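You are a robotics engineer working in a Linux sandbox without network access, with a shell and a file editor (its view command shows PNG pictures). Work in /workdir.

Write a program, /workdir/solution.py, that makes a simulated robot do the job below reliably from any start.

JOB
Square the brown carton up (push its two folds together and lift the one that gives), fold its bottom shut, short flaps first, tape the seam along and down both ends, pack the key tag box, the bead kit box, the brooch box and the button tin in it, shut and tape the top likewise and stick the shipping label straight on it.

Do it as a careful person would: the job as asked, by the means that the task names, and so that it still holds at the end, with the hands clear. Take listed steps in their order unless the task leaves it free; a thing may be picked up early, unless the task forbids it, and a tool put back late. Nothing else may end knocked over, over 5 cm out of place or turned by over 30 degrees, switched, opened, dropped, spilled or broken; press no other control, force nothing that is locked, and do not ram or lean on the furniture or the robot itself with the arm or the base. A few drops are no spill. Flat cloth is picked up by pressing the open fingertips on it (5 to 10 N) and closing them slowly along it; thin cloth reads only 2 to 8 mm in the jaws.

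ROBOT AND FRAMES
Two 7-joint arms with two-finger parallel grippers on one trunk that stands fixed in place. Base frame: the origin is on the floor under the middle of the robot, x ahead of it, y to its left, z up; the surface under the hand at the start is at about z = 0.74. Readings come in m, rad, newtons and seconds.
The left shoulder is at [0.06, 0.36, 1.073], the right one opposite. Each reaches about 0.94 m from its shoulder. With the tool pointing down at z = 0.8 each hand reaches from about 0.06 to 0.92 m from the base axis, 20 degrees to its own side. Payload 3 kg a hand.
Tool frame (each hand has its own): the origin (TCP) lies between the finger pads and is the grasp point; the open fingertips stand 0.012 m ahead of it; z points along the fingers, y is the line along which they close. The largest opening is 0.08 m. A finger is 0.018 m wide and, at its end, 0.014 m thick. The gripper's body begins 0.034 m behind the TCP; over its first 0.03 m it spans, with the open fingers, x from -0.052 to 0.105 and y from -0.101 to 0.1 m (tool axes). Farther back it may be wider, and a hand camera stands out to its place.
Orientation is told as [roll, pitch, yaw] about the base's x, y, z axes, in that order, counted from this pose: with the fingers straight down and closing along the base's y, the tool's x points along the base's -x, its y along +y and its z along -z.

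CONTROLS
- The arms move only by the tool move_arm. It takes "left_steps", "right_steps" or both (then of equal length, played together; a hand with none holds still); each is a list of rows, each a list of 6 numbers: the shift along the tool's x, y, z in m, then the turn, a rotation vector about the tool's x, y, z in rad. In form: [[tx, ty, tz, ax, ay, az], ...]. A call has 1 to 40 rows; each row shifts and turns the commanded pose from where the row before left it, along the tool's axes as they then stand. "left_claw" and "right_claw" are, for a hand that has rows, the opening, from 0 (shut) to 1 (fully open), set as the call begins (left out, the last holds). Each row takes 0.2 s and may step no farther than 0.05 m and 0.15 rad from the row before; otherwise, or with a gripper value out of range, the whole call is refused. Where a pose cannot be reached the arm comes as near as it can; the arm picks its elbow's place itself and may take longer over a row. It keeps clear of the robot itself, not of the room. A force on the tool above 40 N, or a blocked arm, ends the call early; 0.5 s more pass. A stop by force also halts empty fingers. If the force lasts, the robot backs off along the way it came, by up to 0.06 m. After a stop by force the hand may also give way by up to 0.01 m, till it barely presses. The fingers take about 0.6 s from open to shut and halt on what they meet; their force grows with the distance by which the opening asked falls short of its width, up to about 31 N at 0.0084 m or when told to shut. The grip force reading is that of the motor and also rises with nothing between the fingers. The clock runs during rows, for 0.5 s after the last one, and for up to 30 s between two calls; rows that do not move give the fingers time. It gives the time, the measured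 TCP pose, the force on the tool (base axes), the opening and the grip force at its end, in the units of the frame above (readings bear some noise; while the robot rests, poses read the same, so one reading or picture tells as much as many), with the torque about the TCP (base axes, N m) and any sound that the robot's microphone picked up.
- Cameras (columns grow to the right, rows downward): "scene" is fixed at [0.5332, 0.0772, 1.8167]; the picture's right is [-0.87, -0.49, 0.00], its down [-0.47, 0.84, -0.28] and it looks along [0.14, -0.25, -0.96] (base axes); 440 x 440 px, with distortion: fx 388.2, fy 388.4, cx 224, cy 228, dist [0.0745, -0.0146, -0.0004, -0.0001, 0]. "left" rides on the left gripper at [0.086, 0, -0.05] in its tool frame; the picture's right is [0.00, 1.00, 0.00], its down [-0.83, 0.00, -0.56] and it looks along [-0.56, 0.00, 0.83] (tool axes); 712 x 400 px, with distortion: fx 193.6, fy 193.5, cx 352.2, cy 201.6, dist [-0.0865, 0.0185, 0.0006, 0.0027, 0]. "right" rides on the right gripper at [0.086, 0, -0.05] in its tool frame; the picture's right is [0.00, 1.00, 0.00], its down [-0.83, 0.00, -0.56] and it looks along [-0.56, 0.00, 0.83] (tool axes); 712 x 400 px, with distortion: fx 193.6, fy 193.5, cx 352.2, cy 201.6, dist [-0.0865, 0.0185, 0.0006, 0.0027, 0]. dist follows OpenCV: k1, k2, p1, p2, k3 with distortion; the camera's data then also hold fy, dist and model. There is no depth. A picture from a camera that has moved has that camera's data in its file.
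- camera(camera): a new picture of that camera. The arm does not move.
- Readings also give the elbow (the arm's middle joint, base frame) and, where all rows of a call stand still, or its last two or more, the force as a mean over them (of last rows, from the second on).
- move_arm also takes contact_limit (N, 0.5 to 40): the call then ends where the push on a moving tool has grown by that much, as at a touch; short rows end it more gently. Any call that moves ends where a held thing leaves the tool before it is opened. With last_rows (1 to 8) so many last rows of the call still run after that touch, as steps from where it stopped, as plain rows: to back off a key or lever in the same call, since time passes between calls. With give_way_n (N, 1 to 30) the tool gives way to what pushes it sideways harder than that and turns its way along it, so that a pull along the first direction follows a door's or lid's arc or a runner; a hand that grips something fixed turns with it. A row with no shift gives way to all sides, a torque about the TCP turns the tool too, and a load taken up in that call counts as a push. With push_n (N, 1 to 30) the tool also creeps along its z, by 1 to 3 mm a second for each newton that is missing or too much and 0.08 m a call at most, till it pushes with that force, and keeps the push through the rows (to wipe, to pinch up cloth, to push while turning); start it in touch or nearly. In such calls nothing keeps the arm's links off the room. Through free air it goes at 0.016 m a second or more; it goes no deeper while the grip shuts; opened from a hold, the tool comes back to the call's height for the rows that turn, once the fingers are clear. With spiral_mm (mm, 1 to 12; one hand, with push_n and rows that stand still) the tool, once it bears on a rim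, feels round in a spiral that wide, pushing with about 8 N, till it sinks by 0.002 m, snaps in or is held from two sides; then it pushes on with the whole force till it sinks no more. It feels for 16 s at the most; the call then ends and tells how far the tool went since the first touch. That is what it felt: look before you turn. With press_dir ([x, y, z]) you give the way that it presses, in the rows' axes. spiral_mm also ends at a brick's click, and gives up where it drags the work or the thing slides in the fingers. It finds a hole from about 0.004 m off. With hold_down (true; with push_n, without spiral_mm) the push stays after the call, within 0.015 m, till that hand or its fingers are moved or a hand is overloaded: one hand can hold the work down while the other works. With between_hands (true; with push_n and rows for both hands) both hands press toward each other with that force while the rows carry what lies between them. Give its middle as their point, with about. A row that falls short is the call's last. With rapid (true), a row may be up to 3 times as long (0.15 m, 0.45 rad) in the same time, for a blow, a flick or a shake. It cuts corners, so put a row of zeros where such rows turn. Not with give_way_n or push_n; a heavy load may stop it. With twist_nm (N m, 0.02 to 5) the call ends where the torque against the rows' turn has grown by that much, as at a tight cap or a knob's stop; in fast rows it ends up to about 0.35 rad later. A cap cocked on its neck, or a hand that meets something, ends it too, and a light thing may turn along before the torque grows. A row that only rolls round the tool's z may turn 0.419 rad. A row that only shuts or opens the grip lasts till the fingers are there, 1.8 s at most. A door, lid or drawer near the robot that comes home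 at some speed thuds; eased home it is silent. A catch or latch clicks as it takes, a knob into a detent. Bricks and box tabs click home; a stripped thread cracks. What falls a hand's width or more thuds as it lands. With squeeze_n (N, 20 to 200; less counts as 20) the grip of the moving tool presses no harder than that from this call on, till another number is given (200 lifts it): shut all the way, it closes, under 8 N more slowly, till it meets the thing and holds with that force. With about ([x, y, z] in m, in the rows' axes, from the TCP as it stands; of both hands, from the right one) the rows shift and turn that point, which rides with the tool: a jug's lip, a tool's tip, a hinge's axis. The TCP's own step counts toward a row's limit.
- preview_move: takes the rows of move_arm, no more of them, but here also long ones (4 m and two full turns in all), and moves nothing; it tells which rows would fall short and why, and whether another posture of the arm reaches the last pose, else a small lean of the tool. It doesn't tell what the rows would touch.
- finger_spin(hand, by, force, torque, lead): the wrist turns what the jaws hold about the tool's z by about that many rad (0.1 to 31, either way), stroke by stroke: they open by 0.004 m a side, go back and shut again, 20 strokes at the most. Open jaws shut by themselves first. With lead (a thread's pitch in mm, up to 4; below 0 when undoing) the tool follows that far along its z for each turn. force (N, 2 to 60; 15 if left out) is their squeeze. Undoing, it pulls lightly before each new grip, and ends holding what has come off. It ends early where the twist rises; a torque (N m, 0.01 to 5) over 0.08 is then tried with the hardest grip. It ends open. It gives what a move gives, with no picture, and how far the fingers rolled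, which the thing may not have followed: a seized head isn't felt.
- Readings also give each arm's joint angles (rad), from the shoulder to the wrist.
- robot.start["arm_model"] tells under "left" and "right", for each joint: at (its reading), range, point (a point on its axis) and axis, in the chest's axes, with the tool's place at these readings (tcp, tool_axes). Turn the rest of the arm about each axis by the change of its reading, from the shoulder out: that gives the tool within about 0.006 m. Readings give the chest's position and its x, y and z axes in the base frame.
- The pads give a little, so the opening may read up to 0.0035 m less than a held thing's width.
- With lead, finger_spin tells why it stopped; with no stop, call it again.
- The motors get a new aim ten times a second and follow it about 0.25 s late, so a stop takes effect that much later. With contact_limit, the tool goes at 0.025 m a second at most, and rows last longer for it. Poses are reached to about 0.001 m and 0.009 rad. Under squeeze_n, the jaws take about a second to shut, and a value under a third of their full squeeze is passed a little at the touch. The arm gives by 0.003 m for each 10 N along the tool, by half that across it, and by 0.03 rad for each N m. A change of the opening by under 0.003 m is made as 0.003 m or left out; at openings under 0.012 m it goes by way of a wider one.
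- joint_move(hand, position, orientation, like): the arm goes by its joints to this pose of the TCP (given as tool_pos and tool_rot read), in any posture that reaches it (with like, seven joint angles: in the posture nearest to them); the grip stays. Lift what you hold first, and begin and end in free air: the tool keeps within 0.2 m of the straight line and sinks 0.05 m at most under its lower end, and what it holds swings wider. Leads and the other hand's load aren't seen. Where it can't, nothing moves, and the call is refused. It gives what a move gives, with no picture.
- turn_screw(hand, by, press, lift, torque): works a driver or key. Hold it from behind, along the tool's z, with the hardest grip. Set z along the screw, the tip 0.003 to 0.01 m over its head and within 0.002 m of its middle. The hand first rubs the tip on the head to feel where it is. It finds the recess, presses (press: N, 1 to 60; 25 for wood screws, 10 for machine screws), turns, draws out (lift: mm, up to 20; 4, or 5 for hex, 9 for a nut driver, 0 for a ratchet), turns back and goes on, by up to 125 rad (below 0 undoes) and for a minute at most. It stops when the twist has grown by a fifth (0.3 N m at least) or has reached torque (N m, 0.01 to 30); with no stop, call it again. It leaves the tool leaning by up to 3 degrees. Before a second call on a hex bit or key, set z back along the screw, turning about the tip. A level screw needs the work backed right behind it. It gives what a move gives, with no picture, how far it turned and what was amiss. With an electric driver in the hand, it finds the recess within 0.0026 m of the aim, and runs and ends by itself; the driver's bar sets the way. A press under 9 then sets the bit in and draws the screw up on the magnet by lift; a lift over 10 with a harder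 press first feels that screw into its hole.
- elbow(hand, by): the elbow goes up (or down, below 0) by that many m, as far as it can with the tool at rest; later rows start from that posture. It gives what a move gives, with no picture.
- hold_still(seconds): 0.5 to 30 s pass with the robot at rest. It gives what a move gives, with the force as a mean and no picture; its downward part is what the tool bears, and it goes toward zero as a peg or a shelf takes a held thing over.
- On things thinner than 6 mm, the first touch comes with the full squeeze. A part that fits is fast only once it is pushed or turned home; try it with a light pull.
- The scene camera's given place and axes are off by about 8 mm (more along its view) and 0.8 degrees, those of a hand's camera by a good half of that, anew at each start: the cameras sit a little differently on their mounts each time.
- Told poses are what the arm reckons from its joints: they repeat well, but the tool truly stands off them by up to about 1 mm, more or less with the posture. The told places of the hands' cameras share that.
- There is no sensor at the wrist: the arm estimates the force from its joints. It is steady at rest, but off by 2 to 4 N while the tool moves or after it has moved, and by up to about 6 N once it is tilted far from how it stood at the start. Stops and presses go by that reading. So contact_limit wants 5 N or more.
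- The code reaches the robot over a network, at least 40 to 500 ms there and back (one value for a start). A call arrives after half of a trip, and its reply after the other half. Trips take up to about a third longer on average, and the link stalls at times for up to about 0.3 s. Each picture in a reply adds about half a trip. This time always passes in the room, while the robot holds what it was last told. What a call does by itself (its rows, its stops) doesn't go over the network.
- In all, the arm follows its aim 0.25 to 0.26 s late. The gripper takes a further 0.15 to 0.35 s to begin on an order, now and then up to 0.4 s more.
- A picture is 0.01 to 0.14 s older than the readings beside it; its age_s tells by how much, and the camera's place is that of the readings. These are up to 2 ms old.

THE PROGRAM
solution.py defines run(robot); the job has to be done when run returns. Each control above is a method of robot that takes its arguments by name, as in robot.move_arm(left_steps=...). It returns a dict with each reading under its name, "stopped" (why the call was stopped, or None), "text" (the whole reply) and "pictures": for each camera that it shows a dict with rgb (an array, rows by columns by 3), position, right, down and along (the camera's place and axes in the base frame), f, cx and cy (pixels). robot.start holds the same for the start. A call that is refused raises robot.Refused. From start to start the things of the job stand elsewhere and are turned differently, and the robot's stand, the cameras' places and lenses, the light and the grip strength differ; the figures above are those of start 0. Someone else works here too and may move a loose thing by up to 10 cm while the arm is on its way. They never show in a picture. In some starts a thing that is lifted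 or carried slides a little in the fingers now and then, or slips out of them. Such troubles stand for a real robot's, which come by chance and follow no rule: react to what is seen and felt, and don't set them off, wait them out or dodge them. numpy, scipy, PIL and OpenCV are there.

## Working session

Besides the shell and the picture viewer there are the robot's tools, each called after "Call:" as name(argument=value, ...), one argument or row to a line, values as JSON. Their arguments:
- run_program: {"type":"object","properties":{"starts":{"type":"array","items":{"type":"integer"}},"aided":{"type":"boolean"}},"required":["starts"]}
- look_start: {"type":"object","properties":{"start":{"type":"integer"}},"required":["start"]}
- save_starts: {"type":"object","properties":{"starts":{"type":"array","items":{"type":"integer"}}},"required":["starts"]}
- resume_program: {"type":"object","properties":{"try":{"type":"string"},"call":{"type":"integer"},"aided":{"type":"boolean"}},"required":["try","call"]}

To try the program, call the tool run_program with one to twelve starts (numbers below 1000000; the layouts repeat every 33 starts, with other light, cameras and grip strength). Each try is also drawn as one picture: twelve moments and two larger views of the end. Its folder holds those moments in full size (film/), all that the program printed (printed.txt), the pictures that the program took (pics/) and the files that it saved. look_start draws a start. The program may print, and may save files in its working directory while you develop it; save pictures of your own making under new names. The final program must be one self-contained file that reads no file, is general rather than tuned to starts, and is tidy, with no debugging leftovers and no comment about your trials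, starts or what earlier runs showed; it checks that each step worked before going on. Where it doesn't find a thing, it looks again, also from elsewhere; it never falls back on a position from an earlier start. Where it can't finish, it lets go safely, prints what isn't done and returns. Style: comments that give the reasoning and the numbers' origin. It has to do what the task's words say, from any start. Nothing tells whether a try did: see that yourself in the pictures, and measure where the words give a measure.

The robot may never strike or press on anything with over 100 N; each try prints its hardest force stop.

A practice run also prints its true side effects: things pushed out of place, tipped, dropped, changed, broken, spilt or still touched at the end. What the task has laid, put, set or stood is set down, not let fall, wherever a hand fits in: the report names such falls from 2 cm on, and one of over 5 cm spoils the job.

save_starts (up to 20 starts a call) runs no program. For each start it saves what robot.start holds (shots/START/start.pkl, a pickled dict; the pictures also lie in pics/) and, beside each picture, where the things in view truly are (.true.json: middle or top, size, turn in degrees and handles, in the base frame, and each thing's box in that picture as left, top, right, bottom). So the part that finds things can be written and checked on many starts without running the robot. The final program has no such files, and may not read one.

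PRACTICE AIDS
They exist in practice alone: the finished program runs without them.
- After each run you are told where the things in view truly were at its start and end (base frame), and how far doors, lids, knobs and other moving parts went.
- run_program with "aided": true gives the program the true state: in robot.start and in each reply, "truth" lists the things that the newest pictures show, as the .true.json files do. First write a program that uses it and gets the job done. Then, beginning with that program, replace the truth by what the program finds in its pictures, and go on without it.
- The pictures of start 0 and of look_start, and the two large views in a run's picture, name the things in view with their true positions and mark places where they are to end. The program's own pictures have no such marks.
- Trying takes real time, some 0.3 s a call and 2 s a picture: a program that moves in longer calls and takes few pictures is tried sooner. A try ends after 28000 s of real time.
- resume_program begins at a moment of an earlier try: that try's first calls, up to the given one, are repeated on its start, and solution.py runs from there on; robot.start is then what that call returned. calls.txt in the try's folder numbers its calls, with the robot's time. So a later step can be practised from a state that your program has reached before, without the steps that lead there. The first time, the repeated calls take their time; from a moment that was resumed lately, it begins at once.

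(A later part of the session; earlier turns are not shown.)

```bash
cd /workdir; cat src/c_poses.py
```

```text
# ---------------------------------------------------------------- the things, and how the hands meet them
# The flat carton's frame lies on the table under its middle: x runs from the fold that gives when it
# is lifted to the other fold, y toward the top flaps. The box's frame lies in its middle: x runs
# along the seam toward the right hand, z toward the flaps that are up. Sizes are the things' own.

LEN, WID, HGT, FLAP, CARD = 0.22, 0.15, 0.101, 0.075, 0.0035
END, SIDE, TOP = LEN / 2 + CARD, WID / 2 + CARD, HGT / 2 + CARD     # outer faces, from the box's middle
ON_FLAPS, ON_BOTTOM = TABLE + FLAP + HGT / 2, TABLE + 0.052         # heights of the standing box's middle
FLAPS = {'right': (1, 0), 'left': (-1, 0), 'far': (0, 1), 'near': (0, -1)}      # outward, in the box's frame
WORK_YAW, TAPE_YAW, LABEL_YAW = -87, -53, -38       # headings of the seam at which the arms have most freedom
# Each of the goods has its colour and its half sizes; the fingers close along its y.
GOODS = {'bead kit box': ('purple', vec(0.0425, 0.024, 0.017)), 'brooch box': ('pink', vec(0.025, 0.03, 0.016)),
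         'key tag box': ('green', vec(0.045, 0.0225, 0.014)), 'button tin': ('yellow', vec(0.0255, 0.0255, 0.014))}
LABEL, LABEL_HEIGHT = vec(0.057, 0.038), TABLE + 0.075      # its half sizes, and where it lies on the feeder
LABEL_GOAL, SLANTS = pose((0, -0.033, TOP)), (0, -12, 12, -25)      # on one long flap, as the leaflet shows it
SPIN_RANGE, DRAG_RANGE = (-124, -30), (-105, -45)      # headings that the line between the hands may have
TIP = vec(-0.009, 0, 0.012)             # the fingertips' edge on the side away from the camera
FINGERTIP = vec(0, 0, 0.012)
OUTWARD = {'left': -1, 'right': 1}      # each hand's side, along the carton's x


def together(stages):
    """Turns a list of poses for both hands into a path for each hand."""
    return {hand: [stage[hand] for stage in stages] for hand in stages[0]}


def rolled(frame, angle):
    return frame @ pose(rotation=turn((1, 0, 0), angle))


def leaning(lean, camera):
    """The fingers down and by `lean` toward the level direction `camera`, on which side the camera is."""
    return axes(vec(*camera, 0) * sind(lean) - UP * cosd(lean), vec(*camera, 0) * cosd(lean) + UP * sind(lean))


def drag_pose(hand, frame, reach, height):
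    """Shut fingertips `height` over the flat carton, `reach` to their side of the frame."""
    end = OUTWARD[hand]
    return frame @ placed((end * reach, 0, 2 * CARD + height), leaning(0, (end, 0)), FINGERTIP)


def fold_poses(flat, angle, press, rise=0., down=0.):
    """The hands on the two folds when the tube is open by `angle` and its lower wall rises by `rise`
    toward the left. They press `press` into the folds, and the right hand `down` along its wall."""
    span = LEN + 0.002
    foot = vec(span / 2 - WID / 2 * cosd(min(angle, 90)), 0, CARD)      # keeps the tube's middle in place
    wall = vec(cosd(angle - rise), 0, sind(angle - rise))
    left_fold = foot + span * vec(-cosd(rise), 0, sind(rise))
    right_fold = foot + (WID - down) * wall
    # The left hand leans back before the rising wall, but keeps its camera higher than the goods. In the
    # end the wall lies against the hand's body, 0.043 m beside and 0.057 m behind the fingertips.
    back = np.clip(angle - 50, 0, 20)
    height = 0.018 * sind(back) + np.interp(angle, (45, 70), (0, 0.012))
    slope = cosd(angle) / sind(angle) if angle > 45 else 1.
    body = (height + 0.043 * sind(back) + 0.057 * cosd(back)) * slope - 0.043 * cosd(back) + 0.057 * sind(back)
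    left = left_fold + vec(press - CARD * sind(angle) + min(height * slope, body), 0, height - CARD)
    # The right hand leans over the tube and hooks its fingers round the fold, to push it down as well.
    over = np.interp(angle, (35, 75), (0, 44))
    lap = np.interp(angle, (40, 70), (CARD, 0.009))
    right = right_fold + vec(CARD * sind(angle) - press, 0, 0.6 * CARD * sind(over))
    return {'left': flat @ placed(left, leaning(-back, (-1, 0)), TIP),
            'right': flat @ placed(right, leaning(over, (1, 0)), TIP - (0, 0, lap))}


def clamp_pose(hand, box, along, press, near):
    """A hand with its open fingertips end-on against its end wall, `along` from the middle toward the box's z,
    where its camera is. Set across the wall's width, the four fingertips also hold the tube square. They
    slip if they lean much, so the wrist is only 10 degrees higher and `near` degrees nearer to the robot."""
    end, camera = OUTWARD[hand], box[:3, 2]
    lean = camera @ (10 * UP + near * np.cross(box[:3, 0], UP))
    # At 0.04 m from the middle, the hand's body clears the table while the box lies on its side.
    point = at(box, (end * (END - press + 0.009 * abs(sind(lean))), 0.04, along))
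    return placed(point, axes(-end * cosd(lean) * box[:3, 0] - sind(lean) * camera, camera), FINGERTIP)


def roll_paths(hand, box, goal, along):
    """A hand's ways of clamping the box, taking it up, round its seam by a quarter turn and down to `goal`."""
    high = TABLE + np.hypot(SIDE, HGT / 2 + FLAP) + 0.025
    first, last = raised(box, high - box[2, 3]), raised(goal, high - goal[2, 3])
    way = [box] + [blend(first, last, share) for share in sweep(0, 1, 1 / 9)] + [goal]
    return [[clamp_pose(hand, box, along, -0.025, near)] + [clamp_pose(hand, T, along, 0.006, near) for T in way]
            + [clamp_pose(hand, goal, along, -0.02, near)] for near in (-8, 0, 8)]


def on_flap(flap, angle, radius):
    """The point of the box that lies `radius` from a flap's crease when that is folded in by `angle`."""
    outward = vec(*FLAPS[flap], 0)
    crease = outward * (END - CARD / 2, SIDE - CARD / 2, 0) + UP * HGT / 2
    return crease + radius * (UP * cosd(angle) - outward * sind(angle))


def flap_pose(box, flap, angle, radius=FLAP + 0.0005, beside=0.):
    """The right hand's fingertips on the outside of a flap that is folded by `angle`: `radius` from its crease
    and then `beside` outward. They press down by 0.003 m, which is 8 N and keeps the light box in place."""
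    outward = vec(*FLAPS[flap], 0)
    face = outward * cosd(angle) + UP * sind(angle)
    point = on_flap(flap, angle, radius) + face * CARD / 2 + outward * beside - UP * 0.003
    if outward[0]:
        # Leaning so, the hand with its camera fits between the upright long flaps down to 0.02 m under the rim.
        return box @ placed(point + (0, 0.013, -CARD), leaning(24, (0, 1)), TIP)
    # A lean lifts the camera over the far flap, which is folded first.
    return box @ placed(point, leaning(15 if flap == 'near' else 0, (0, 1)), FINGERTIP)


def brace_pose(box, height):
    """The right hand's open fingertips `height` over the edge of the upright right flap, leaning out of the way."""
    return box @ placed(on_flap('right', 0, FLAP + height), leaning(-22, (1, 0)), FINGERTIP)


def opening_pose(box, angle):
    """The left hand's fingertips as they draw the near flap outward to `angle` (below 0): first by its edge,
    pressing on it, and farther round with their own edge on its inner face."""
    radius = np.interp(angle, (-115, -85, -50, 0), (0.068, 0.07, FLAP - 0.002, FLAP + 0.0005))
    lift = 0.009 * max(0., -cosd(angle) / sind(-angle)) if angle < -90 else 0.
    return box @ placed(on_flap('near', angle, radius) + (-0.062, 0, lift - 0.003), leaning(0, (0, -1)), FINGERTIP)


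def raising_pose(box, angle, radius=0.064):
    """The left hand's fingertips outside the near flap, leaning so that they can get under it."""
    return box @ placed(on_flap('near', angle, radius), turn(UP, -40) @ leaning(-30, (0, -1)), FINGERTIP)


def spin_pose(hand, frame, reach):
    """A hand with its open fingers against the wall that lies `reach` to its side of the frame. Only their
    flat sides grip, so the right hand stands upright; the left one leans out, to leave the wrists room."""
    end = OUTWARD[hand]
    lean, roll, depth = (2, 8, 0.022) if hand == 'right' else (-25, 20, 0.03)
    return frame @ placed((end * reach, 0, TOP - depth), turn((1, 0, 0), roll) @ leaning(lean, (end, 0)), TIP)


def hold_pose(box, height):
    """The left hand with one finger on each long flap, leaning away from where the gun comes."""
    return box @ placed((-0.09, 0, TOP + height), leaning(45, (1, 0)), TIP)


# The gun's frame lies in its middle: x from the handle to the roller, z up while it lies on the table.
# It is taken next to the roll, where the roller has the least leverage on the grip.
GUN_GRIP = pose((-0.04, -0.0165, 0), leaning(28, (1, 0)))
ROLLER, ROLLER_RADIUS, GUN_MIDDLE = vec(0.141, -0.05, 0), 0.012, 0.029
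ROLL, ROLL_RADIUS, HANDLE = vec(0.038, 0.007, 0), 0.055, vec(-0.0865, -0.0165, 0)


def gun_pose(box, x, z, lean):
    """The gun with its roller's rim x beyond the box's end and z over its top, and its handle `lean` ahead."""
    rotation = axes((0, -1, 0), (sind(lean), 0, -cosd(lean)))
    return box @ placed((END + ROLLER_RADIUS + x, 0, TOP + ROLLER_RADIUS + z), rotation, ROLLER)


def gun_grips():
    """Grips on the handle from its four sides and on the roll's faces, as far as they keep the hand off the gun."""
    grips = [rolled(pose((x, -0.0165, 0)), side) @ pose(rotation=leaning(lean, (1, 0)))
             for x in (-0.045, -0.07) for side in (0, 90, 180, 270) for lean in (-20, 0, 28, 50)]
    grips += [pose(ROLL - 0.036 * vec(cosd(way), sind(way), 0), axes((cosd(way), sind(way), 0), (-sind(way), cosd(way), 0)))
              for way in range(0, 360, 20)]
    return [grip for plain in grips for grip in (plain, plain @ level(0, 0, 0, 180))
            if clearance(gun_points(np.eye(4)), hand_boxes([grip])) > -0.005]


def laying_poses(home, spare):
    """The gun flat at home, or tipped up from there round the roll's rim and round the roller, for a hand that holds
    it from another side: tipped by less than 65 degrees, it sinks flat. One that lies upside down is first stood on
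    its edge at the spare place, or at least brought there."""
    tipped = [frame @ about(ROLLER, (0, 1, 0), pitch) @ about((0, -0.06 * np.sign(roll), -GUN_MIDDLE), (1, 0, 0), roll)
              for frame, roll in ((home, -40), (home, -52), (home, 40), (home, 52), (spare, -85)) for pitch in (0, 15, 30)]
    return [home, rolled(spare, 180)] + [raised(gun, TABLE - gun_points(gun)[:, 2].min()) for gun in tipped]


def tape_way(box):
    """The gun's way: down beside the end wall, up it, round the corner without touching it, along the seam
    to beyond its middle, and up till the tape parts. The leans keep the roll off the box and the table."""
    return [gun_pose(box, *stage) for stage in (
        (0.04, 0.07, -56), (0.012, -0.064, -56), (0.006, -0.012, -56), (0, 0.01, -35), (-0.024, 0.008, -10),
        (-0.14, 0, -10), (-0.095, 0.11, -20))]


def packing_pose(box, y, height):
    """Where one of the goods lies across the box, with its middle at that y and that height over the table."""
    return box @ level(0, y, TABLE + height - box[2, 3], 90)


def pinch_pose(frame, x, z, pitch, slant):
    """Shut fingertips, one over the other, at x and z of a label's frame (x runs toward the end that isn't held).
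    Their pads slope down by `pitch`. Turning them in their own plane, by `slant`, doesn't bend the label."""
    ahead = vec(cosd(pitch), 0, -sind(pitch)) * cosd(slant) + (0, sind(slant), 0)
    return frame @ placed((x, 0, z), axes(ahead, (0, 1, 0)), FINGERTIP)


def peel_path(label, slant):
    """The lower finger goes under the end that the feeder holds out; from the fourth pose on the label is drawn up.
    The pitch lets the hand's body clear the table."""
    return [pinch_pose(label, x, z, 42, slant) for x, z in (
        (-0.09, 0.13), (-0.09, 0.05), (-0.06, 0.013), (-0.038, 0.01), (-0.035, 0.02), (-0.02, 0.06), (-0.02, 0.14))]


def lay_path(goal, slant):
    """The label hangs at 50 degrees. Its free end is set down first, and the rest follows on an arc round it.
    The last two poses take the fingers away."""
    arc = [(LABEL[0] - 0.096 * cosd(angle), 0.096 * sind(angle), 42) for angle in (50, 42, 34, 26)]
    path = [pinch_pose(goal, *stage, slant)
            for stage in arc + [(-0.034, 0.028, 48), (-0.036, 0.019, 55), (-0.07, 0.02, 55), (-0.15, 0.1, 55)]]
    return [raised(path[0], 0.06), raised(path[0], 0.01)] + path


def rub_pose(frame, x, z):
    """The right hand's open fingertips across a label that lies at that frame, leaning away from the left hand."""
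    return frame @ placed((x, 0, z), leaning(-20, (1, 0)), (0.009, 0, 0.012))


def grasp_pose(name, spin, offset, depth, lean=0., tilt=0.):
    """The left hand on one of the goods, in its frame: `offset` from its middle toward the camera, with the
    fingertips `depth` under its top."""
    rotation = turn((1, 0, 0), tilt) @ leaning(lean, (-1, 0))
    return level(0, 0, 0, spin) @ pose((-offset, 0, GOODS[name][1][2] + FINGERTIP[2] - depth), rotation)


def view_pose(target, azimuth, distance=0.42, lean=20):
    """A hand whose camera looks at the target from that far, toward `azimuth`. The target is 12 degrees over
    the picture's middle, where the fingers don't hide it."""
    ahead = vec(cosd(azimuth), sind(azimuth), 0)
    eye = target - distance * (ahead * sind(lean + 22) - UP * cosd(lean + 22))
    return placed(eye, leaning(-lean, -ahead[:2]), (0.086, 0, -0.05))


def hand_points(opening):
    """Points on the outside of fingers, body, camera and wrist, in the tool's frame."""
    fingers = [(x, side * (opening / 2 + y), z) for x in (-0.01, 0.01) for side in (-1, 1)
               for y, z in ((0, 0.012), (0.014, 0.012), (0.02, -0.01), (0.026, -0.03))]
    body = [(x, y, z) for x, z in ((-0.032, -0.034), (0.032, -0.034), (-0.032, -0.1), (0.032, -0.1))
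            for y in sweep(-0.1, 0.1, 0.025)]
    camera = [(x, y, z) for x, z in ((-0.052, -0.045), (0.065, -0.056), (0.101, -0.056), (0.11, -0.075))
              for y in (-0.025, 0, 0.025)]
    wrist = [(0.05 * cosd(a), 0.05 * sind(a), z) for a in range(0, 360, 45) for z in (-0.13, -0.19, -0.25)]
    return np.array(fingers + body + camera + wrist)


def hand_boxes(tools):
    """Body, camera and wrist of a hand at these poses, with the 0.01 m that the robot keeps its arms apart."""
    return [(T @ pose((x, 0, z)), half) for T in tools for x, z, half in (
        (0, -0.067, (0.045, 0.11, 0.045)), (0.05, -0.075, (0.07, 0.035, 0.035)), (0, -0.18, (0.06, 0.06, 0.09)))]


def clearance(points, things):
    """How far the points keep from things that are given as boxes, by their frames and half sizes."""
    return min(np.min((np.abs(at(inv(frame), points)) - half).max(-1)) for frame, half in things)


def work_points():
    """Points of hands, carton and tape roll where they come near the table, for work at the origin."""
    flat, upright, low = (level(0, 0, z, WORK_YAW) for z in (TABLE, ON_FLAPS, ON_BOTTOM))
    lying = rolled(raised(flat, SIDE), 90)
    tools = [T for angle in (0, 45, 90) for T in fold_poses(flat, angle, -0.012).values()]
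    for hand in HANDS:
        tools += [clamp_pose(hand, box, along, press, 0) for press in (-0.025, 0.006) for box, along in
                  ((lying, 0.035), (lying, -0.02), (rolled(upright, 180), -0.02), (low, 0.035))]
        tools += [spin_pose(hand, level(0, 0, ON_BOTTOM, yaw), END + 0.025) for yaw in sweep(*SPIN_RANGE, 15)]
    return np.vstack([at(T, hand_points(0.04)) for T in tools] + [flat_points(flat)]
                     + [drum(flat, 0, np.hypot(END, SIDE) + 0.01, 0.001)]
                     + [drum(gun, ROLL, ROLL_RADIUS, 0.03) for gun in tape_way(level(0, 0, ON_BOTTOM, TAPE_YAW))[:2]])


def gun_points(gun):
    return np.vstack(gun_shape(gun) + [drum(gun, ROLLER, ROLLER_RADIUS, 0.027)])


def flat_points(flat):
    return at(flat, [(x, y, 0.005) for x in sweep(-0.187, 0.187, 0.04) for y in sweep(-0.126, 0.126, 0.04)])
```

```bash
cd /workdir; sed -n 1,400p src/e_job.py
```

```text
# ---------------------------------------------------------------- the job

# The hand's body just fits between the short flaps, so the goods go in a row across the middle, two high.
# For each: the grasp's offset and lean, which let the camera clear the near rim, then its y and its height.
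PACKING = (('bead kit box', 0.029, 8, 0.03, 0.032), ('brooch box', 0, 12, -0.046, 0.035),
           ('key tag box', 0.029, 8, 0.031, 0.056), ('button tin', 0, 12, -0.045, 0.054))


class Job:
    """The steps of the job. Each goes on from the state that it finds, so that it can be tried again."""

    def __init__(self, robot):
        self.robot, self.arms = robot, Arms(robot)
        self.mounts = {hand: np.zeros(6) for hand in HANDS}
        self.views = {hand: View(hand, robot.start['pictures'][hand], self.mounts) for hand in HANDS}      # the newest
        self.site = vec(0.62, -0.11)        # where both arms have most freedom for all that is done to the carton
        self.box, self.bottom = None, 0     # its frame, and how far the lower flaps are folded in
        self.flaps, self.former = np.zeros(4), []       # the upper flaps' angles, and those that they may still have
        self.inside = {}                    # how much the open box showed of each of the goods' colours
        self.gun_state = 'at home'          # or 'in use', or 'astray'

    def steps(self):
        return (('looking at the table', self.survey), ('making room', self.make_room),
                ('squaring the carton up', self.square_up), ('standing it bottom up', self.stand_up),
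                ('folding the bottom', self.fold), ('taping the bottom', self.tape),
                ('turning it over', self.turn_over), ('packing', self.pack), ('folding the top', self.fold),
                ('taping the top', self.tape), ('labelling', self.stick_label))

    def attempt(self, name, step):
        """Tries a step till it works, and gives whether it did. It bears with a dozen slips, or four other troubles."""
        troubles = 0
        while troubles < 12:
            try:
                if troubles and self.box is not None:
                    self.measure_box()
                step()
                return True
            except Trouble as trouble:
                print('Trouble in %s: %s' % (name, trouble))
                troubles += 1 if isinstance(trouble, Slipped) else 3
                self.let_go()
        return False

    def let_go(self):
        """Puts down what the hands hold, and draws them back from what they touch."""
        arms = self.arms
        with suppress(Trouble):
            if arms.holds('right') and self.gun_state == 'in use':
                arms.move({'right': raised(arms.measured('right'), 0.08)}, step=0.01)
                self.put_gun()
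        for hand in HANDS:
            with suppress(Trouble):
                if arms.holds(hand):
                    self.set_down([raised(arms.aim[hand], TABLE + 0.015 - arms.aim[hand][2, 3])], hand)
            if arms.aim[hand][2, 3] < SAFE_HEIGHT - 0.01:
                with suppress(Trouble):
                    arms.grip({hand: arms.width(hand) + 0.014})
                with suppress(Trouble):
                    back = backed(arms.aim[hand], 0.03)
                    arms.move({hand: [back, raised(back, 0.06)]}, step=0.01)

    # ------------------------------------------------------------ looking and feeling

    def picture(self, hand):
        picture = self.robot.camera(camera=hand)['pictures'][hand]
        self.views[hand] = View(hand, picture, self.mounts, self.views[hand].table)
        return self.views[hand]

    def look(self, poses):
        with suppress(Hindered):        # a picture from wherever the hand has got to is of use as well
            self.arms.prepare_all({hand: [T] * 2 for hand, T in poses.items()}, self.site)
            self.arms.move(poses, opening={hand: 0.08 for hand in poses})
        return [self.picture(hand) for hand in poses]

    def retire(self, hand):
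        """Takes a hand out of the other one's way, to where its camera still has the site in view."""
        watching = shifted(view_pose(vec(*self.site, ON_FLAPS), 55 * OUTWARD[hand]), (-0.08, -0.28 * OUTWARD[hand], 0))
        if distance(self.arms.aim[hand], watching) > 0.01:
            self.arms.prepare(hand, [watching] * 2)
            self.arms.grip({hand: 0.08})

    def seek(self, name, find, hands, near, round_by=0.):
        """Looks for a thing where it was last seen, and then from farther off and from other sides."""
        for azimuths, away in (((-55, 55 + round_by), 0.42), ((-40, 40), 0.56), ((-95, 95), 0.5)):
            found = find(self.look({hand: view_pose(near[:3, 3], azimuths[HANDS.index(hand)], away) for hand in hands}))
            if found is not None:
                return found
        raise Trouble('the %s is not to be seen' % name)

    def approach(self, name, find, place, plan, avoid=()):
        """Brings the hands to the first poses of the paths plan(place), which are over the thing, and looks at
        it again from there. If it has been moved, begins anew. Gives the thing's place."""
        for _ in range(4):
            paths = plan(place)
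            self.arms.prepare_all(paths, self.site, avoid)
            self.arms.move({hand: path[0] for hand, path in paths.items()}, opening={hand: 0.08 for hand in paths})
            seen = find([self.picture(hand) for hand in paths])
            if seen is not None and distance(seen, place) < 0.012 and angle_between(seen, place) < 8:
                return seen
            place = self.seek(name, find, list(paths), place) if seen is None else seen
        raise Trouble('the %s does not stay in place' % name)

    def feel(self, hand, direction, force, give, reach):
        """Goes on in that direction till the hand pushes with `force`; `give` is how far it yields to a newton."""
        self.arms.move({hand: self.arms.aim[hand]}, dwell=1)
        free, gone = self.arms.force(hand), 0.
        for _ in range(20):
            missing = force - (free - self.arms.force(hand)) @ direction
            if abs(missing) < 1.5:
                return gone
            step = min(missing * give, 0.004)
            gone += step
            if gone > reach:
                break
            self.arms.move({hand: shifted(self.arms.aim[hand], step * direction)}, dwell=2)
        raise Trouble('the %s hand feels nothing where the carton should be' % hand)

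    def expect(self, flaps, angle):
        """Notes the angle at which those upper flaps are to rest. Till they are seen, they may also stand as before."""
        self.former.append(self.flaps)
        self.flaps = np.where([flap in flaps for flap in FLAPS], angle, self.flaps)

    def see_box(self, views):
        def on_its_side(floor, skew):
            return rolled(raised(floor, CARD / 2 + (SIDE - CARD / 2) * cosd(skew)), 90)
        if self.box[2, 2] < 0.5:
            found = find_carton(views, on_its_side, level(*self.box[:2, 3], TABLE, heading(self.box[:3, 0])),
                                [np.zeros(4)], [self.bottom] * 4)
            if found is None:
                return None
            if abs(found[1]) > 20:
                raise Trouble('the carton does not stay square')
            self.box = on_its_side(found[0], 0)
        else:
            found = find_carton(views, lambda box, skew: box, self.box, [self.flaps] + self.former, [self.bottom] * 4)
            if found is None:
                return None
            self.box, self.flaps, self.former = found[0], found[2], []
        return self.box

    def measure_box(self, hands=HANDS):
        """The box is light and yields a little to every touch. A hand that is not named looks on from where it is.
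        The right hand goes round with the box, to keep its end in view."""
        def find(views):
            return self.see_box(views + [self.picture(hand) for hand in HANDS if hand not in hands])
        round_by = np.clip(heading(self.box[:3, 0]) - WORK_YAW, 0, 35)
        return self.seek('carton', find, hands, raised(self.box, 0.02), round_by)

    def see_flat(self, views):
        return find_flat(views, self.table)

    def survey(self):
        """Finds the things. The flat carton, seen from three sides by each hand, also shows how the cameras sit."""
        views = list(self.views.values())
        for x, away in ((0.65, 0.46), (0.58, 0.56)):
            for y, azimuth in ((0.3, 0), (0.05, 50), (0, 100)):
                views += self.look({hand: view_pose(vec(x, -0.15 - y * OUTWARD[hand], TABLE), azimuth * OUTWARD[hand], away)
                                    for hand in HANDS})
            for hand in HANDS:
                self.mounts[hand] = np.r_[camera_shift([view for view in views if view.hand == hand]), 0, 0, 0]
            self.table = find_table(views)
            self.flat = find_flat(views, self.table, calibrate=True)
            self.goods = {name: find_good(views, self.table, name) for name in GOODS}
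            self.gun, self.label = find_gun(views, self.table), find_label(views, self.table)
            things = {'flat carton': self.flat, 'tape gun': self.gun, 'label': self.label, **self.goods}
            missing = [name for name, place in things.items() if place is None]
            if not missing:
                break
        else:
            raise Trouble('not to be seen: ' + ', '.join(missing))
        columns = self.table[:, (GRID[0, :, 1] > -0.35) & (GRID[0, :, 1] < 0)]
        self.front = GRID[0, 0, 0] + CELL * np.median(columns.argmax(0))
        self.leaflet = find_leaflet(views, self.table, self.label)
        self.arms.fixtures = self.fixtures()

    # ------------------------------------------------------------ making room

    def fixtures(self):
        """What has to stay where it is, as boxes: the feeder, the gun and the leaflet."""
        return [(self.label @ pose((0.014, 0, -0.04)), (0.071, 0.06, 0.04)),
                (self.gun @ pose((0.066, 0, 0)), (0.087, 0.0625, GUN_MIDDLE)),
                (self.gun @ pose(HANDLE), (0.0665, 0.012, 0.015))] + self.leaflet

    def others(self, name):
        return self.fixtures() + [(place, GOODS[other][1]) for other, place in self.goods.items() if other != name]

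    def make_room(self):
        work = work_points()

        def drawback(site):
            # The carton must stand on the table, and the left hand reaches 0.77 m with the fingers down.
            lack = (self.front + 0.095 - site[0], np.linalg.norm(site - SHOULDER['left'][:2]) - 0.77,
                    0.012 - clearance(work + (*site, 0), self.fixtures()))
            return 10 * np.maximum(lack, 0).sum() + np.linalg.norm(site - self.site)
        self.site = min((vec(x, y) for x in sweep(0.5, 0.7, 0.01) for y in sweep(-0.22, 0.02, 0.01)), key=drawback)
        for _ in range(10):
            way = self.flat_way(self.flat)
            needed = np.vstack([work + (*self.site, 0)] + [flat_points(T) for T in densify(way, 0.03, 10)])
            in_the_way = [name for name, place in self.goods.items()
                          if clearance(needed, [(place, GOODS[name][1])]) < 0.02]
            if in_the_way:
                self.retire('right')
                self.put_aside(max(in_the_way, key=lambda name: self.grasps(name)[0][0]), needed)
            elif distance(self.flat, way[-1]) > 0.015 or angle_between(self.flat, way[-1]) > 6:
                self.drag()
            else:
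                return
        raise Trouble('the flat carton does not come to its place')

    def flat_way(self, flat):
        """The shortest way to the site that keeps off the fixtures; it is turned at one place on the way."""
        def drawback(way):
            lack = [0.015 - clearance(flat_points(T), self.fixtures()) for T in densify(way, 0.04, 15)]
            return 10 * np.maximum(lack, 0).sum() + sum(map(distance, way, way[1:]))
        places = [flat[:2, 3], self.site] + [(x, y) for x in self.front + sweep(0.09, 0.27, 0.03)
                                             for y in sweep(-0.28, 0, 0.035)]
        return min(([flat, level(*place, TABLE, heading(flat[:3, 0])), level(*place, TABLE, WORK_YAW),
                     level(*self.site, TABLE, WORK_YAW)] for place in places), key=drawback)

    def drag(self):
        """Both hands press on the flat carton with 10 N and take it along: they grip it better than the table."""
        def plan(flat):
            way = self.flat_way(flat)
            yaw = heading(flat[:3, 0])
            by = wrap(WORK_YAW - yaw)
            first = np.clip(np.mean(DRAG_RANGE) - by / 2, *DRAG_RANGE)
            last = np.clip(first + by, *DRAG_RANGE)
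            # Where the left hand would have to stretch, both go toward it, as far as they stay on the carton.
            stretch = (SHOULDER['left'] - at(level(*flat[:3, 3], first), (-0.11, 0, 0))) * (1, 1, 0)
            room = np.maximum(vec(0.165, 0.105, 0) - 0.11 * np.abs(turn(UP, first - yaw)[:, 0]), 0)
            aside = np.clip(max(0, np.linalg.norm(stretch) - 0.7) * unit(stretch) @ flat[:3, :3], -room, room)
            frames = [level(*(T[:3, 3] + turn(UP, yaw + now - first) @ aside), now)
                      for T, now in zip(way, (first, first, last, last))]
            frames = densify(frames if abs(last - first - by) < 1 else frames[:3], 0.05, 6)
            return {hand: [drag_pose(hand, frames[0], 0.11, 0.1), drag_pose(hand, frames[0], 0.11, 0.012)]
                    + [drag_pose(hand, T, 0.11, -0.004) for T in frames] + [drag_pose(hand, frames[-1], 0.11, 0.05)]
                    for hand in HANDS}
        paths = plan(self.approach('flat carton', self.see_flat, self.flat, plan))
        self.arms.move({hand: path[1] for hand, path in paths.items()}, opening={hand: 0 for hand in HANDS}, step=0.02)
        self.arms.move({hand: path[2] for hand, path in paths.items()}, step=0.005)
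        self.flat = level(*self.site, TABLE, WORK_YAW)
        self.arms.move({hand: path[3:] for hand, path in paths.items()}, step=0.015, spin=5)
        self.flat = self.seek('flat carton', self.see_flat, HANDS, self.flat)

    def grasps(self, name, choices=None):
        """Grasps on one of the goods, best first, each with its merit: room round the hand, and plainness."""
        half, rated = GOODS[name][1], []
        spins = range(0, 360, 30 if name == 'button tin' else 180)
        offsets = (0, 0.02, -0.02) if half[0] > 0.04 else (0,)
        choices = choices or [(offset, depth, lean, tilt) for offset in offsets for depth in (0.018, 0.012)
                              for lean in (0, 20, -20) for tilt in (0, 12, -12, 22, -22)]
        things = self.others(name) + ([] if self.flat is None else [(self.flat, (0.187, 0.126, 0.008))])
        points = hand_points(2 * half[1] + 0.016)
        for spin in spins:
            for offset, depth, lean, tilt in choices:
                grasp = grasp_pose(name, spin, offset, depth, lean, tilt)
                tool = self.goods[name] @ grasp
                room = min(clearance(at(tool, points), things), at(tool, points)[:, 2].min() - TABLE, 0.008)
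                awkward = abs(lean) / 20 + abs(tilt) / 8 + abs(offset) / 0.02 + abs(depth - 0.018) / 0.01 + tool[0, 0]
                rated.append((room - 0.0007 * awkward, grasp))
        return sorted(rated, key=lambda entry: -entry[0])

    def pick(self, name, choices, onward):
        """Takes one of the goods up with the left hand; onward(grasp) is the path that follows. Gives the grasp."""
        width, chosen = 2 * GOODS[name][1][1], []

        def find(views):
            found = find_good(views, self.table, name)
            if found is None:
                return None
            # Of the turns in which the thing looks the same, keep the one that it was known by.
            spin = wrap(heading(found[:3, 0]) - heading(self.goods[name][:3, 0]), 180) * (name != 'button tin')
            return level(*found[:3, 3], heading(self.goods[name][:3, 0]) + spin)

        def plan(place):
            self.goods[name] = place
            for _, grasp in self.grasps(name, choices)[:40]:
                path = [raised(place @ grasp, 0.075), place @ grasp, raised(place @ grasp, 0.075)] + onward(grasp)
                if self.arms.ease('left', path) > 0.1:
                    chosen.append(grasp)
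                    return {'left': path}
            raise Trouble('the %s is out of reach' % name)

        self.goods[name] = self.approach(name, find, self.goods[name], plan)
        tool = self.goods[name] @ chosen[-1]
        self.arms.move({'left': raised(tool, 0.03)}, opening={'left': width + 0.016}, step=0.02)
        self.arms.move({'left': tool}, step=0.008)
        self.arms.grip({'left': 0}, squeeze_n=20)
        if abs(self.arms.width('left') - width) > 0.006:
            raise Slipped('the %s is not in the hand' % name)
        self.arms.move({'left': raised(tool, 0.06)}, step=0.015)
        return chosen[-1]

    def put_aside(self, name, needed):
        """Sets one of the goods down at the nearest free place outside the room that the work needs."""
        half, others = GOODS[name][1], self.others(name)
        around = np.array([(x, y, 0) for x in sweep(-0.045, 0.045, 0.015) for y in sweep(-0.045, 0.045, 0.015)])

        def drawback(place):
            good = level(*place, TABLE + half[2], 0)
            cell = tuple(np.round((place + (0, 0.07) - GRID[0, 0]) / CELL).astype(int))
            lack = (0.035 - clearance(needed, [(good, half)]), 0.015 - clearance(at(good, around), others),
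                    0.012 - clearance(at(good @ grasp_pose(name, 0, 0, 0.012), hand_points(0.08)), others),
                    0.1 * (not self.table[cell]))
            return 30 * np.maximum(lack, 0).sum() + np.linalg.norm(place - self.goods[name][:2, 3])
        place = min((vec(x, y) for x in sweep(self.front + 0.06, 0.78, 0.02) for y in sweep(0.1, 0.44, 0.02)), key=drawback)

        def goal(grasp):
            return min((level(*place, TABLE + half[2], yaw) for yaw in range(0, 360, 30 if name == 'button tin' else 180)),
                       key=lambda good: (good @ grasp)[0, 0])

        grasp = self.pick(name, None, lambda grasp: [raised(goal(grasp) @ grasp, 0.06), goal(grasp) @ grasp])
        # It is carried low, in case it slips, unless that takes it too near to the feeder.
        way = [raised(T, 0.06) for T in (self.goods[name], goal(grasp))]
        if min(clearance(np.vstack([block(T, 0, half), at(T @ grasp, hand_points(0.08))]), others)
               for T in densify(way)) < 0.015:
            way = [raised(T, 0.05) for T in way]
        self.arms.move({'left': [T @ grasp for T in way] + [raised(goal(grasp) @ grasp, 0.012)]}, step=0.03)
        self.set_down([raised(goal(grasp) @ grasp, -0.003)])
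        self.goods[name] = goal(grasp)
        self.arms.move({'left': raised(self.arms.aim['left'], 0.06)}, step=0.02)

    def set_down(self, path, hand='left'):
        self.arms.move({hand: path}, step=0.003, contact_limit=6)
        self.arms.grip({hand: self.arms.width(hand) + 0.014})

    # ------------------------------------------------------------ the carton

    def square_up(self):
        if self.flat is None:
            return

        def plan(flat):
            stages = [fold_poses(flat, angle, 0.003) for angle in range(0, 136, 5)]
            return {hand: [raised(fold_poses(flat, 0, -0.012)[hand], 0.1)] + together(stages)[hand][:number]
                    for hand, number in (('left', 22), ('right', 28))}
        flat = self.approach('flat carton', self.see_flat, self.flat, plan)
        move, across = self.arms.move, flat[:3, 0]

        def lifted(press):
            poses = fold_poses(flat, 0, press)
            return {**poses, 'left': shifted(poses['left'], UP * 0.04 + across * 0.002)}

        def opened(angle, rise=0.):
            return fold_poses(flat, angle, np.interp(angle, (14, 35), (0.009, 0.004)), rise)

        def right_alone(angles, press, down):
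            return {'right': [fold_poses(flat, angle, press, down=down)['right'] for angle in angles]}

        beside = fold_poses(flat, 0, -0.012)
        move({hand: [raised(T, 0.03), raised(T, 0.004)] for hand, T in beside.items()},
             opening={hand: 0.04 for hand in HANDS}, step=0.012, dwell=1)
        move(beside, step=0.001)        # the fingertips come down to the table itself
        move(fold_poses(flat, 0, 0.007), step=0.004)
        # Lifting the left fold by 0.04 m while the folds are pushed together makes the tube spring open.
        move(lifted(0.007), step=0.006)
        # The arms give way, so 0.012 m on each side are about 25 N. Near its dead centre the tube needs time.
        move(lifted(0.012), step=0.001, dwell=12)
        move(together([opened(14, 10), opened(18, 5), opened(22)]), step=0.004)
        move(together([opened(angle) for angle in range(25, 71, 5)]), step=0.01, spin=3)
        move(together([fold_poses(flat, angle, 0.006, down=0.003) for angle in range(75, 106, 5)]), step=0.006)
        # The creases spring back, so the right hand goes on alone to 137 degrees; then the tube rests square.
        move(right_alone([105], 0.006, 0.005), step=0.003)
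        left = self.arms.aim['left']
        move({'left': [shifted(left, 0.02 * (UP - across)), shifted(left, 0.15 * UP - 0.13 * across)]}, step=0.02)
        move(right_alone(range(110, 131, 5), 0.002, 0.005), step=0.008)
        move(right_alone((135, 137), 0.002, 0.004), step=0.004)
        move(right_alone(range(130, 79, -5), 0, 0.003), step=0.012)
        self.flat, self.box = None, rolled(raised(flat, SIDE), 90)
        move({'right': shifted(self.arms.aim['right'], 0.03 * across + 0.06 * UP)}, step=0.01)
        self.measure_box()

    def roll(self, box, goal, along):
        """Clamps the box by its ends, gives it a quarter turn in the air and sets it down at `goal`."""
        paths = {}
        for hand in HANDS:
            choices = roll_paths(hand, box, goal, along)
            paths[hand] = choices[self.arms.easiest(hand, choices)]
        self.arms.prepare_all(paths, self.site)

        def go(part, **options):
            self.arms.move({hand: path[part] for hand, path in paths.items()}, **options)
        go(0, opening={hand: 0.035 for hand in HANDS})
        go(1, step=0.006)
        go(slice(2, -2), step=0.02, spin=5)
        go(slice(-2, None), step=0.008)
        self.arms.move({hand: shifted(path[-1], 0.15 * UP + 0.02 * OUTWARD[hand] * goal[:3, 0])
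                        for hand, path in paths.items()})

    def stand_up(self):
        if self.box[2, 2] < 0.5:
            goal = level(*self.site, ON_FLAPS, WORK_YAW)
            self.roll(self.box, goal, 0.02)
            self.box = goal
            self.measure_box()

    def turn_over(self):
        if not self.bottom:
```

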